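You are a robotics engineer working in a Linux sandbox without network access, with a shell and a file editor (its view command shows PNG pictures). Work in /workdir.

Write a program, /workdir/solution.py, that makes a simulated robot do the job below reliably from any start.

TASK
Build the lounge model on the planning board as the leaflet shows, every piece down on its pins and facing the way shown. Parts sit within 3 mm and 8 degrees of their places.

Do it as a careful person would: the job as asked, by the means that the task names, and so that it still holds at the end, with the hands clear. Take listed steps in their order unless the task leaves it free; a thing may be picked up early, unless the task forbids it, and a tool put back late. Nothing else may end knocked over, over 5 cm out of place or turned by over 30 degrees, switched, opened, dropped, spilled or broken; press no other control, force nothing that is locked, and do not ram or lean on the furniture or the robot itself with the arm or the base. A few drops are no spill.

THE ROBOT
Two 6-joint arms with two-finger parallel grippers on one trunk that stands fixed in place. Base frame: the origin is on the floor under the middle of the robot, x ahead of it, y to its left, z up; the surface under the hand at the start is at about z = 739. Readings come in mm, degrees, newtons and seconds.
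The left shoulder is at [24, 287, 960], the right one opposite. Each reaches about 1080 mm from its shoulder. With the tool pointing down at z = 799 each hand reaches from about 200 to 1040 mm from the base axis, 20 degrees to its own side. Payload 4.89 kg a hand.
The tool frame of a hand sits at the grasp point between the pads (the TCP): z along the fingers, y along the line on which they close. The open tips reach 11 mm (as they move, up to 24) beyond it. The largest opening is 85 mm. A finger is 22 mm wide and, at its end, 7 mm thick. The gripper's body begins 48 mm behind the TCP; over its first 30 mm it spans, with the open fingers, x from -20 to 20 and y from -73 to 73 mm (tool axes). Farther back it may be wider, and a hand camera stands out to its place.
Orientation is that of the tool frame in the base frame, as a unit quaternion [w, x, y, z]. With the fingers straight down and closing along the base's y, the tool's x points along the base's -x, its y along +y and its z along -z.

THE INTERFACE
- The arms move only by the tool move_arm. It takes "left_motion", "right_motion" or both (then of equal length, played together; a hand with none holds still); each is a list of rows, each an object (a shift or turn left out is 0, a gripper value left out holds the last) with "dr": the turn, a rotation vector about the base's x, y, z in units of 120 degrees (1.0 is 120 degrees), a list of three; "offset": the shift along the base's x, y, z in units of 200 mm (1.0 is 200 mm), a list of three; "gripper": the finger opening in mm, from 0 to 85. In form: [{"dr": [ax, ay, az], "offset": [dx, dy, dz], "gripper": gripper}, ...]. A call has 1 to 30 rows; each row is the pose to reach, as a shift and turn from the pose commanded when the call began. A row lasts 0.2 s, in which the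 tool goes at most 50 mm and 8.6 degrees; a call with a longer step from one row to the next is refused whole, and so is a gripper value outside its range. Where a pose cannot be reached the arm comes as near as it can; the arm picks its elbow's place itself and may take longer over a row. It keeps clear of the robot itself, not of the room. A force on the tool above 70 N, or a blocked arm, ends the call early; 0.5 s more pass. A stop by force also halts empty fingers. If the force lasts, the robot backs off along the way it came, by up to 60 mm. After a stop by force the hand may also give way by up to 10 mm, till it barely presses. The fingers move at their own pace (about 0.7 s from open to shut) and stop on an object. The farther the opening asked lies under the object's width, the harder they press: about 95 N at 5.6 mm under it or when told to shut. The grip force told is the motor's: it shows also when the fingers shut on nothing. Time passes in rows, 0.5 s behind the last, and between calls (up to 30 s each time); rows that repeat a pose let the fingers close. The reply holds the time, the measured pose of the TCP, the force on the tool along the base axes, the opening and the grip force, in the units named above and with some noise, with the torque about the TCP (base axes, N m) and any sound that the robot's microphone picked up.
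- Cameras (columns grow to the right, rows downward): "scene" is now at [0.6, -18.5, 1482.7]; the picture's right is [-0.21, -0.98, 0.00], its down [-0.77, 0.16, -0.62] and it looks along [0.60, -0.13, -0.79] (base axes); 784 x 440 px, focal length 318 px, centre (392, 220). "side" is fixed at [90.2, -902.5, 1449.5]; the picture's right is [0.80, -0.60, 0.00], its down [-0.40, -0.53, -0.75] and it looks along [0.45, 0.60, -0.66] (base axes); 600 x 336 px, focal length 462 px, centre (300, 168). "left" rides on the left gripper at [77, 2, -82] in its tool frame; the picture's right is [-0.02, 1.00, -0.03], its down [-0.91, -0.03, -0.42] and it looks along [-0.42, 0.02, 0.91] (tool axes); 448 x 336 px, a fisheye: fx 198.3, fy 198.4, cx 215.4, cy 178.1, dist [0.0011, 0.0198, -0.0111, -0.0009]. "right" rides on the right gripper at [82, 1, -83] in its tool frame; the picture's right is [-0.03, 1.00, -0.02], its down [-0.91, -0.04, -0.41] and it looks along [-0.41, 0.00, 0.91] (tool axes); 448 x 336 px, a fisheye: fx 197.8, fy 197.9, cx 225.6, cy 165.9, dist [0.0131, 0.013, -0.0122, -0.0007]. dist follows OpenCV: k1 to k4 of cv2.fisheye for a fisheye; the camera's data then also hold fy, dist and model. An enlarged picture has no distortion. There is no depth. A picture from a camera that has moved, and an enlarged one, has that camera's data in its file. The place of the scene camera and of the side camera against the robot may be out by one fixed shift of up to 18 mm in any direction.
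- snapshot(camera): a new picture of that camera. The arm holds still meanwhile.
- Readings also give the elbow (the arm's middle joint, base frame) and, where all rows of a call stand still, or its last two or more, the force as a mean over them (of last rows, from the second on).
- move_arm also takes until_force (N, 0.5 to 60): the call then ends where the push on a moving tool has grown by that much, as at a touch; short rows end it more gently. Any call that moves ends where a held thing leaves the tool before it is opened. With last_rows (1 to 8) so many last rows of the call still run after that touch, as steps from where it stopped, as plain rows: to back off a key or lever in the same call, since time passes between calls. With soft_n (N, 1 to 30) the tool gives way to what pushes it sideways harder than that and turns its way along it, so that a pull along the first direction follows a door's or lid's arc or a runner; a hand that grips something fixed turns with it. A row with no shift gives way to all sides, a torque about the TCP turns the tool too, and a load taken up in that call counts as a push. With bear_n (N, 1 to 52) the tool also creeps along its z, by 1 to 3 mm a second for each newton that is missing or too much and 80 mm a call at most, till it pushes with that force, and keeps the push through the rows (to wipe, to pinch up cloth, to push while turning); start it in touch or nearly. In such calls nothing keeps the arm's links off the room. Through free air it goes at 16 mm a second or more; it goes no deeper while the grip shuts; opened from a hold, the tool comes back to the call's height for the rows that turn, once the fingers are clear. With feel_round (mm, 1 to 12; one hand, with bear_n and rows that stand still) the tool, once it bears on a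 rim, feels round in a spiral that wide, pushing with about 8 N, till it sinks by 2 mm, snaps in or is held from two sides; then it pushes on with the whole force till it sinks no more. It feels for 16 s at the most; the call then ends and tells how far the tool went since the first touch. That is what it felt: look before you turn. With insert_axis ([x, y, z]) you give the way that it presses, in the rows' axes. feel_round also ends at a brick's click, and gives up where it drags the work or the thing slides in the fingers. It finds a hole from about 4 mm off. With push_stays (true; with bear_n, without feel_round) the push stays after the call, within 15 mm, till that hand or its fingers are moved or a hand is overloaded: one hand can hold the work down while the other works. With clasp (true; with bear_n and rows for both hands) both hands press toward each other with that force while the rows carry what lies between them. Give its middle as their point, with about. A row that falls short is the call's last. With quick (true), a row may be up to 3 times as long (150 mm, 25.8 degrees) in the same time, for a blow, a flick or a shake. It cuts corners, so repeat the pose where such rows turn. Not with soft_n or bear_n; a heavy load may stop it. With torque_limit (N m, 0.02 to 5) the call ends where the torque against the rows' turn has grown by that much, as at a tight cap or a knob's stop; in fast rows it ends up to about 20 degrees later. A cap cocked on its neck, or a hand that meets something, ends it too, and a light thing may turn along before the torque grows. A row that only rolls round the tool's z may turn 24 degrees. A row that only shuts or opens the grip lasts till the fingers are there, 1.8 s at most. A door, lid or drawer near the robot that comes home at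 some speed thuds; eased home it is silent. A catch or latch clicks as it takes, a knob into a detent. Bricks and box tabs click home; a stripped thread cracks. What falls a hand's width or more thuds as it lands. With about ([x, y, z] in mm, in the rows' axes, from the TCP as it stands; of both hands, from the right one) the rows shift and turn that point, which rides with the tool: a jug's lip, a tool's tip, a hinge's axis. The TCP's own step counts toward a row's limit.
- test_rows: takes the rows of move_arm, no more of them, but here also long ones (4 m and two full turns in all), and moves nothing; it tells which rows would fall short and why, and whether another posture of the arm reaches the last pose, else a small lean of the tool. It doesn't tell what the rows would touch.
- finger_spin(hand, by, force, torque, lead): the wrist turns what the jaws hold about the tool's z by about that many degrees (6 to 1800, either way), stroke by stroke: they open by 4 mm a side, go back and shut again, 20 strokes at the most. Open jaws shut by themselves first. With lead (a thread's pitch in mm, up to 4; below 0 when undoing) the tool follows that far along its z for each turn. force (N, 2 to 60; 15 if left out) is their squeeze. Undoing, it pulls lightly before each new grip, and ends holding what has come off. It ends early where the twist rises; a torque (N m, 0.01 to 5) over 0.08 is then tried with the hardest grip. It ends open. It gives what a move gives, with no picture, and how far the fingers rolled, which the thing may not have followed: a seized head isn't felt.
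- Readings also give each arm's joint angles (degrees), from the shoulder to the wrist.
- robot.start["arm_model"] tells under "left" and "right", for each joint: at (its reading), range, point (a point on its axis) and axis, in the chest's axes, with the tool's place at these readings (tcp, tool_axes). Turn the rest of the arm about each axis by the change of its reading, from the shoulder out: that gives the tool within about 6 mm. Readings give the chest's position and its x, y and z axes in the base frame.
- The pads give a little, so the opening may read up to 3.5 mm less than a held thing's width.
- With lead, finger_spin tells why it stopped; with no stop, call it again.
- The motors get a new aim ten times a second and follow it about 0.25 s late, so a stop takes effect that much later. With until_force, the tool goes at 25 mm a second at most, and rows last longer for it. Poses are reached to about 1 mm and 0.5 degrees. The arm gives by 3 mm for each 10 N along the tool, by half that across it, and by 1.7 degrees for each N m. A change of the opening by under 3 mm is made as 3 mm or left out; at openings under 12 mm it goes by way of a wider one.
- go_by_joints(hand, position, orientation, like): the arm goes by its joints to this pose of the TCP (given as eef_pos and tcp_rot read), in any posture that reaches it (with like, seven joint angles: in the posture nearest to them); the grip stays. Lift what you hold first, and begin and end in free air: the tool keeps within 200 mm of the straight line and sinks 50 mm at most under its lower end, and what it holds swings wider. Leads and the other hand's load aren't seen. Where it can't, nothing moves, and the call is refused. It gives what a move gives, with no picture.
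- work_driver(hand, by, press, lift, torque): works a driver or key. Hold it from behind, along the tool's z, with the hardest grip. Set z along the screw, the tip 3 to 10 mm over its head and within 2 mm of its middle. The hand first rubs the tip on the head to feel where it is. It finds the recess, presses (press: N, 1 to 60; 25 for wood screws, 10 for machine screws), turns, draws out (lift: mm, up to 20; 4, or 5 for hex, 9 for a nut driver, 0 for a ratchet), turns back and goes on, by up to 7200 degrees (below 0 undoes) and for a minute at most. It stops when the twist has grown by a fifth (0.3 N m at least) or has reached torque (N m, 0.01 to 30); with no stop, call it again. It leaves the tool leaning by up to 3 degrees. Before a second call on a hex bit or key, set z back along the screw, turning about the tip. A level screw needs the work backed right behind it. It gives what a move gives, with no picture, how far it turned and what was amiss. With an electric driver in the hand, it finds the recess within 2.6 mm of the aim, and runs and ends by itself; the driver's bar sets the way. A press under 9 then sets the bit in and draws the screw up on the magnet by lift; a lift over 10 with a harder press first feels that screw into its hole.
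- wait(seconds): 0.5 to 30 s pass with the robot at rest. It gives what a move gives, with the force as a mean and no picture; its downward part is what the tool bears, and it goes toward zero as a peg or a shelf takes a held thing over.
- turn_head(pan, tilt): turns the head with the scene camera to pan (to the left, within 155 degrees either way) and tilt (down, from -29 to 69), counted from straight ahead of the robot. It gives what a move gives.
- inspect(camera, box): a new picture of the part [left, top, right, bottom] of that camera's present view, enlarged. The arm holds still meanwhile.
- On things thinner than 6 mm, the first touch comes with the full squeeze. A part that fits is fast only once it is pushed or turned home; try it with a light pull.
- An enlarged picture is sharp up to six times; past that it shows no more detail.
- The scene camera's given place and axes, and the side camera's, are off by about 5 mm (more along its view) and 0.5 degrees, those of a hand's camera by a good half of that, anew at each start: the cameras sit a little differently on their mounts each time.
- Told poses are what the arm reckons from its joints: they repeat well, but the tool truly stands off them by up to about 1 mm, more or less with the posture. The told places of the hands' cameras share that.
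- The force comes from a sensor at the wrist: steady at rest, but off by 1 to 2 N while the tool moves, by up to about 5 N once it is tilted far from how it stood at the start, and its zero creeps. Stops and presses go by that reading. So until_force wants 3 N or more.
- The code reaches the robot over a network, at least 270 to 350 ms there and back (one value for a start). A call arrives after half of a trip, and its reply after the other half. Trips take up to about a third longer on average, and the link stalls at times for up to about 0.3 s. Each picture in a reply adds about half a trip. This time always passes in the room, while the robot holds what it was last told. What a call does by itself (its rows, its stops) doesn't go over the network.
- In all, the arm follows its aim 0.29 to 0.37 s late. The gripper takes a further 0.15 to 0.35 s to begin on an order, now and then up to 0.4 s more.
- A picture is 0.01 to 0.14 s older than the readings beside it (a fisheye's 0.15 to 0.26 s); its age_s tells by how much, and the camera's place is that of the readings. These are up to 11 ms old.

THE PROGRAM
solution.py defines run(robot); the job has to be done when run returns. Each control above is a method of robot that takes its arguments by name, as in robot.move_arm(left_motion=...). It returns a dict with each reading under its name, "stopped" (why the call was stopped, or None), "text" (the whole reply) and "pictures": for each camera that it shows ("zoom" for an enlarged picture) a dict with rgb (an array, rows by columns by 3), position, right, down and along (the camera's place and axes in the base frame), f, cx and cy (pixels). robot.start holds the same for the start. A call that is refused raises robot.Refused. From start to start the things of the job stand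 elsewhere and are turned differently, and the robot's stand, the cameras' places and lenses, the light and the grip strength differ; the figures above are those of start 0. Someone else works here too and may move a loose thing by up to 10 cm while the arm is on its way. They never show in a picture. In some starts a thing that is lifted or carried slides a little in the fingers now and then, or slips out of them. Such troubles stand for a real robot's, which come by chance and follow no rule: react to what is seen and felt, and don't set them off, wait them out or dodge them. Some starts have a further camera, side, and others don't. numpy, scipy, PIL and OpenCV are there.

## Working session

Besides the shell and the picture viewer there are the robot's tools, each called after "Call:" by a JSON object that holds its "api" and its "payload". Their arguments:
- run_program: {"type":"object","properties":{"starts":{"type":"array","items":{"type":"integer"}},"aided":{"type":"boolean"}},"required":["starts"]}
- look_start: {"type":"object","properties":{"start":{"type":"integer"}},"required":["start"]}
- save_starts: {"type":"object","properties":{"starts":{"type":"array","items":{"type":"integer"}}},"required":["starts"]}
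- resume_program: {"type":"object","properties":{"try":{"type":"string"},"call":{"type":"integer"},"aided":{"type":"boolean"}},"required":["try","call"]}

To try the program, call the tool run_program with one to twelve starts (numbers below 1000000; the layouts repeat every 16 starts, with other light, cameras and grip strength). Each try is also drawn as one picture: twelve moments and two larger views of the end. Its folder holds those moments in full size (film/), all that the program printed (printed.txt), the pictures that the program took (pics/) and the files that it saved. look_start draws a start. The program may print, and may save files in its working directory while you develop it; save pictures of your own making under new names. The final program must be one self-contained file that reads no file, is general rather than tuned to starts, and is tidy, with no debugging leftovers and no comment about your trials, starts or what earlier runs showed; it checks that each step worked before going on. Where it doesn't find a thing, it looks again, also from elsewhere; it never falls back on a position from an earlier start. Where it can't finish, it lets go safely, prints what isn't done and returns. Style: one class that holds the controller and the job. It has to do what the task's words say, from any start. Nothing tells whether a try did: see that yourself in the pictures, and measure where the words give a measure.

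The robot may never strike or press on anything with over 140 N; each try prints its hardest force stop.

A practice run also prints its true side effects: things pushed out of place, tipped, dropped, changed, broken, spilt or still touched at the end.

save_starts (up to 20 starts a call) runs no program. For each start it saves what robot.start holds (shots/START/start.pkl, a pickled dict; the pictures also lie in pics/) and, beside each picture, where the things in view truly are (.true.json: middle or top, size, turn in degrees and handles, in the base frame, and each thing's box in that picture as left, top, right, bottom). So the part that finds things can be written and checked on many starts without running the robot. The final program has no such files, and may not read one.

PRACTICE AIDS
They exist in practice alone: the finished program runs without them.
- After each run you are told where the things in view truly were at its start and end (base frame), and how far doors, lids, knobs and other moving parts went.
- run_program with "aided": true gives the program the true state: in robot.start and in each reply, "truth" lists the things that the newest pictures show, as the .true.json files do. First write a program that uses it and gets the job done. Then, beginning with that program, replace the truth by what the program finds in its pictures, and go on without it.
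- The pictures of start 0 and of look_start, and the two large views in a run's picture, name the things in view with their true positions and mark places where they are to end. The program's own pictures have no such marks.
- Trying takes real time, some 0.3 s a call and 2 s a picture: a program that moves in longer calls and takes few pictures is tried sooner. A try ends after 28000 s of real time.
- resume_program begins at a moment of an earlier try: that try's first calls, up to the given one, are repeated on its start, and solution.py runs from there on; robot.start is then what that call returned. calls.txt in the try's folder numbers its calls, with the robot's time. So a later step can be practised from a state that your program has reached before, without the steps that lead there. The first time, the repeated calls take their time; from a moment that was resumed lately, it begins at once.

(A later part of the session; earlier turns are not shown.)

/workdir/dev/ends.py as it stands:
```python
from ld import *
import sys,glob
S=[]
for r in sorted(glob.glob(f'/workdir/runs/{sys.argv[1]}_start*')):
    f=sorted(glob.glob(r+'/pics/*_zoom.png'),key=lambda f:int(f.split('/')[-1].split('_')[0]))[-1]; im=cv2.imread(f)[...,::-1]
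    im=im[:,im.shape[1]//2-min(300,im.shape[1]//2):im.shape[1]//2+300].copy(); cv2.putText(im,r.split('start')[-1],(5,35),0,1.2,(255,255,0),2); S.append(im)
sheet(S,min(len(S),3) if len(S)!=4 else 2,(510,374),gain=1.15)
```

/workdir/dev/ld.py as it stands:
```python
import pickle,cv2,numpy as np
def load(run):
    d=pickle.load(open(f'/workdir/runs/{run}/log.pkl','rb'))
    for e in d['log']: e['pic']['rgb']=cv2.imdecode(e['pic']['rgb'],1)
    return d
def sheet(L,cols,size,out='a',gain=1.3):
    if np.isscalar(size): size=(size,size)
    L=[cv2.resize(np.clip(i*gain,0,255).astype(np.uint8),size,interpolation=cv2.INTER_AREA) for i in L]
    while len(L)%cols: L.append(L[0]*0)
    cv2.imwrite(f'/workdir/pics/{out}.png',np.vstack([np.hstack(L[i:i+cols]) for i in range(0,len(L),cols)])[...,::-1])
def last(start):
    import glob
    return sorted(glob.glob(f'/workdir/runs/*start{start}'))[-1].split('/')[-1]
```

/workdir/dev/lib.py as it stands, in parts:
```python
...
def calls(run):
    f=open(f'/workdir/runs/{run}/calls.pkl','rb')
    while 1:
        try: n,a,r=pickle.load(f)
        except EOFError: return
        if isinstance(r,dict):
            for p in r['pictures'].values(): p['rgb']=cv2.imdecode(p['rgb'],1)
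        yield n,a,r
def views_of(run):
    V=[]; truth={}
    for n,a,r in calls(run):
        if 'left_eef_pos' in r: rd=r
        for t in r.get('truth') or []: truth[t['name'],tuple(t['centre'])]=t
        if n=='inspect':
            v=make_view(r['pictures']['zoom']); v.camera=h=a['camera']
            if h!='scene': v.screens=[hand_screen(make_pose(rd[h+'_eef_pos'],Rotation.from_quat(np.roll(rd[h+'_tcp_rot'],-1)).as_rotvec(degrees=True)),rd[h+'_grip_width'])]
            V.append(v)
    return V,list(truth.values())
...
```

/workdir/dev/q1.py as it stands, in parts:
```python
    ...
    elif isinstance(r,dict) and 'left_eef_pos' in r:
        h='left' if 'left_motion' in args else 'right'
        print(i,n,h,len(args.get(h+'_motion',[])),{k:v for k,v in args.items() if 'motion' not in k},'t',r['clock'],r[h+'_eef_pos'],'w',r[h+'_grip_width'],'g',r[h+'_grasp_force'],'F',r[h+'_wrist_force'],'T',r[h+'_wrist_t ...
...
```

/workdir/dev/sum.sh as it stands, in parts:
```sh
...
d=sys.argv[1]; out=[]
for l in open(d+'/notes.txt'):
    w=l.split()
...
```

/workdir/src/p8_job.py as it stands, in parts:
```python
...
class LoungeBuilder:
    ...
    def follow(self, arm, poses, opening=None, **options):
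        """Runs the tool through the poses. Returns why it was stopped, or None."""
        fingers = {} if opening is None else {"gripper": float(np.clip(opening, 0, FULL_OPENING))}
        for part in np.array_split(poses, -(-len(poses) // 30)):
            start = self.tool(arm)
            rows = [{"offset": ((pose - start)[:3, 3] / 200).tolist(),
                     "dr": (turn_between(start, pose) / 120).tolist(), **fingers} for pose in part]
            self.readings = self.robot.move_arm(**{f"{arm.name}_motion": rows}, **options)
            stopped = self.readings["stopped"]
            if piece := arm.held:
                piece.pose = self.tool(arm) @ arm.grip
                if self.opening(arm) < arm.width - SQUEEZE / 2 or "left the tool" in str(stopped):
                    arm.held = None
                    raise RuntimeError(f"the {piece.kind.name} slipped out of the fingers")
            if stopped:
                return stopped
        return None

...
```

View /workdir/pics/a.png

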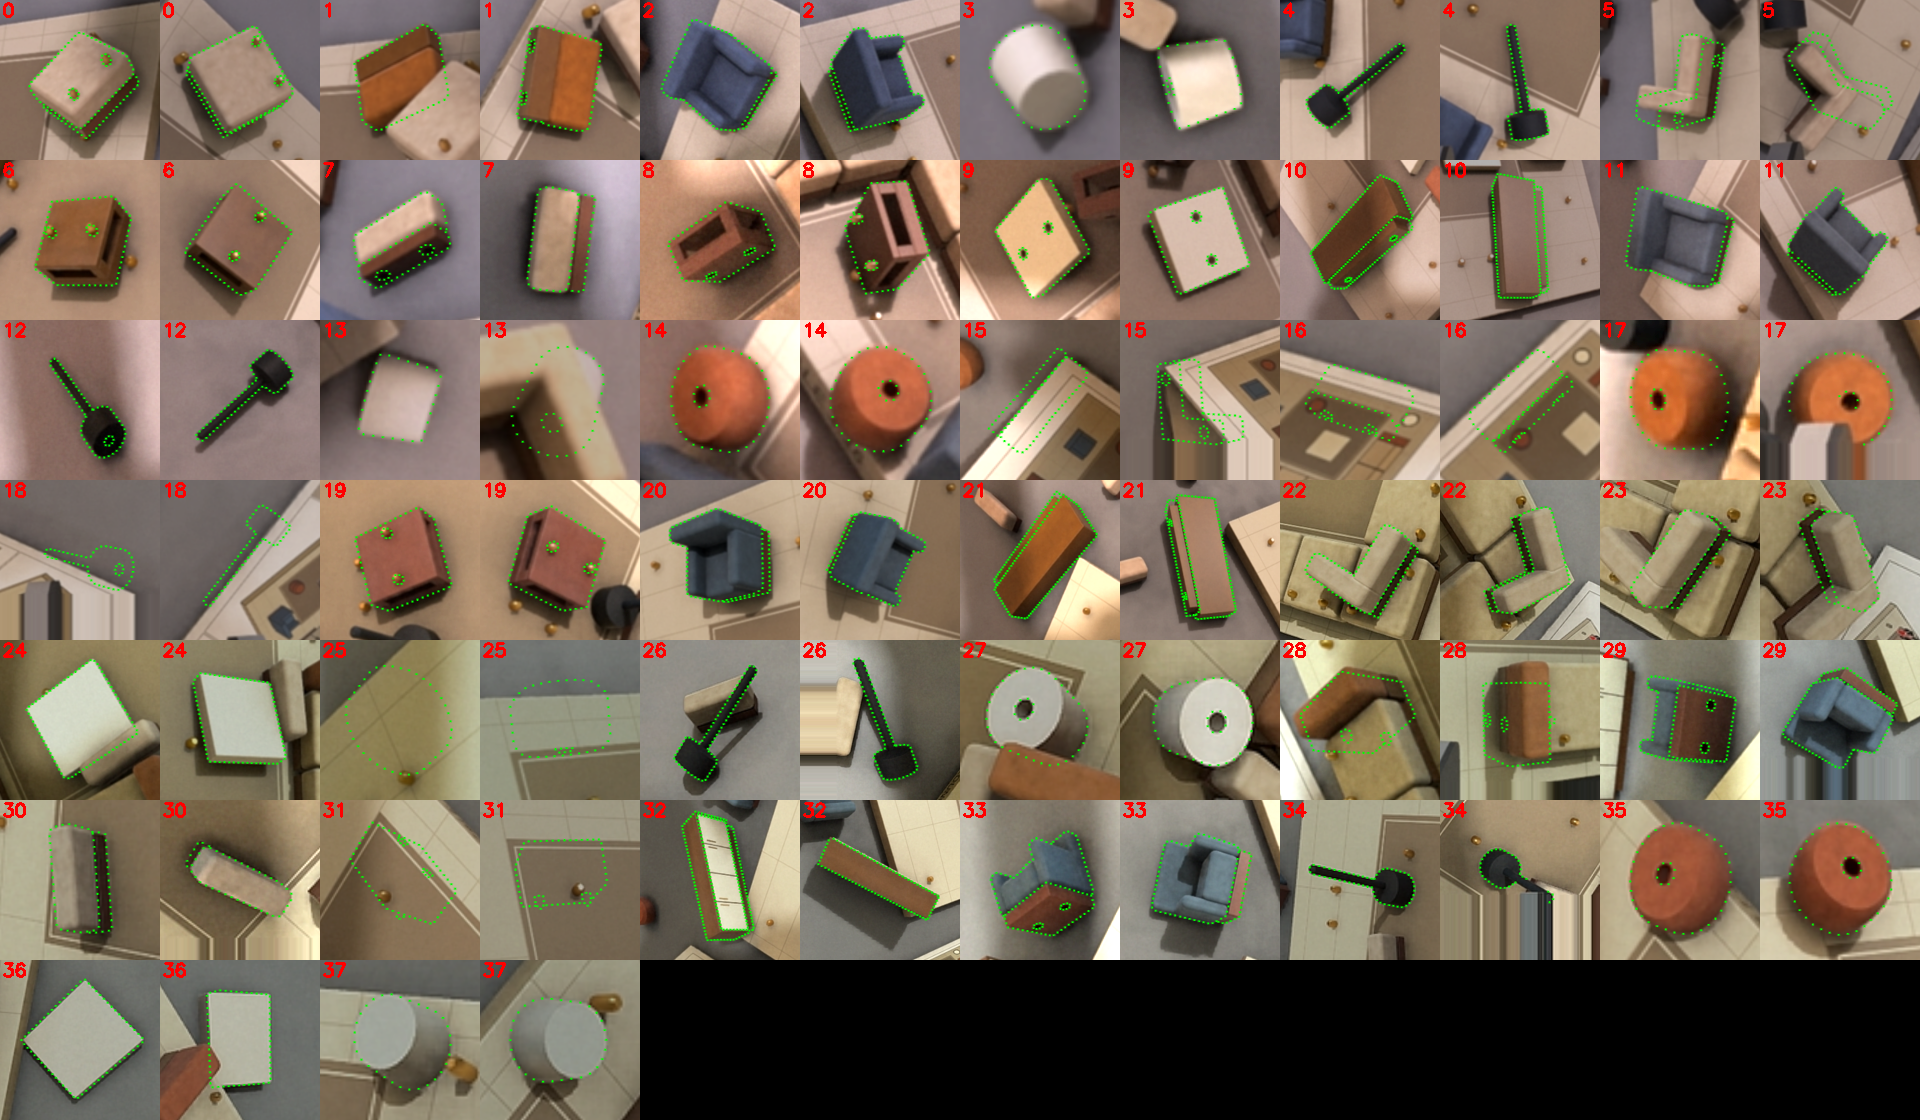

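```bash
cd /workdir/dev && export OMP_NUM_THREADS=1 OPENBLAS_NUM_THREADS=1 && python3 - <<'E'
import glob,numpy as np
for d in sorted(glob.glob('../runs/01[01]_*')):
    G=np.array([[float(x) for x in l.split()[2:5]] for l in open(d+'/notes.txt') if ' grip ' in l])
    print(d[-12:],'open-width %.1f..%.1f'%((G[:,0]-G[:,1]).min(),(G[:,0]-G[:,1]).max()),'F %.0f..%.0f'%(G[:,2].min(),G[:,2].max()))
from lib import *
for run in ('010_start128','011_start143'):
    prev=None
    for i,(n,a,r) in enumerate(calls(run)):
        if isinstance(r,dict) and 'left the tool' in str(r.get('stopped')):
            h='left' if 'left_motion' in a else 'right'
            print(run,i,prev[h+'_grip_width'],r[h+'_grip_width'],r[h+'_eef_pos'],len(a[h+'_motion']),r['clock'],r['text'][-200:].replace('\n','|'))
        if isinstance(r,dict) and 'left_eef_pos' in r: prev=r
E
python3 ends.py 011
```

```text
010_start128 open-width -0.5..0.2 F 20..25
010_start129 open-width -0.4..0.3 F 33..58
010_start133 open-width -1.7..0.1 F 13..21
010_start136 open-width -1.8..0.1 F 33..55
011_start130 open-width -0.2..0.2 F 71..74
011_start131 open-width -0.1..0.3 F 68..71
011_start132 open-width -0.2..0.1 F 91..94
011_start134 open-width -0.2..0.3 F 77..81
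011_start135 open-width -0.6..0.2 F 63..65
011_start137 open-width -0.2..0.0 F 39..40
011_start138 open-width -0.5..0.1 F 75..79
011_start139 open-width -0.9..0.2 F 21..23
011_start140 open-width -0.3..0.3 F 79..83
011_start141 open-width -0.5..0.1 F 41..43
011_start142 open-width -0.4..0.3 F 24..26
011_start143 open-width -0.2..0.1 F 52..53
010_start128 154 49.7 43.6 [916.7, 183.8, 829.9] 6 336.8 60.0]|chest axes: [[1.0, 0.0, 0.0], [0.0, 1.0, 0.0], [0.0, 0.0, 1.0]]|head pan, tilt: [0.0, 50.1]|stopped in row 6 (left hand): the held thing left the tool; the commanded pose is now the measured one
010_start128 332 14.8 8.8 [648.1, -611.0, 832.6] 6 699.3 est axes: [[1.0, 0.0, 0.0], [0.0, 1.0, 0.0001], [0.0, -0.0001, 1.0]]|head pan, tilt: [0.0, 50.1]|stopped in row 6 (right hand): the held thing left the tool; the commanded pose is now the measured one
011_start143 187 14.7 0.0 [828.5, -92.7, 860.0] 14 426.6 , 0.0001, 0.0001], [-0.0001, 1.0, -0.0001], [-0.0001, 0.0001, 1.0]]|head pan, tilt: [0.1, 50.0]|stopped in row 13 (right hand): the held thing left the tool; the commanded pose is now the measured one
```

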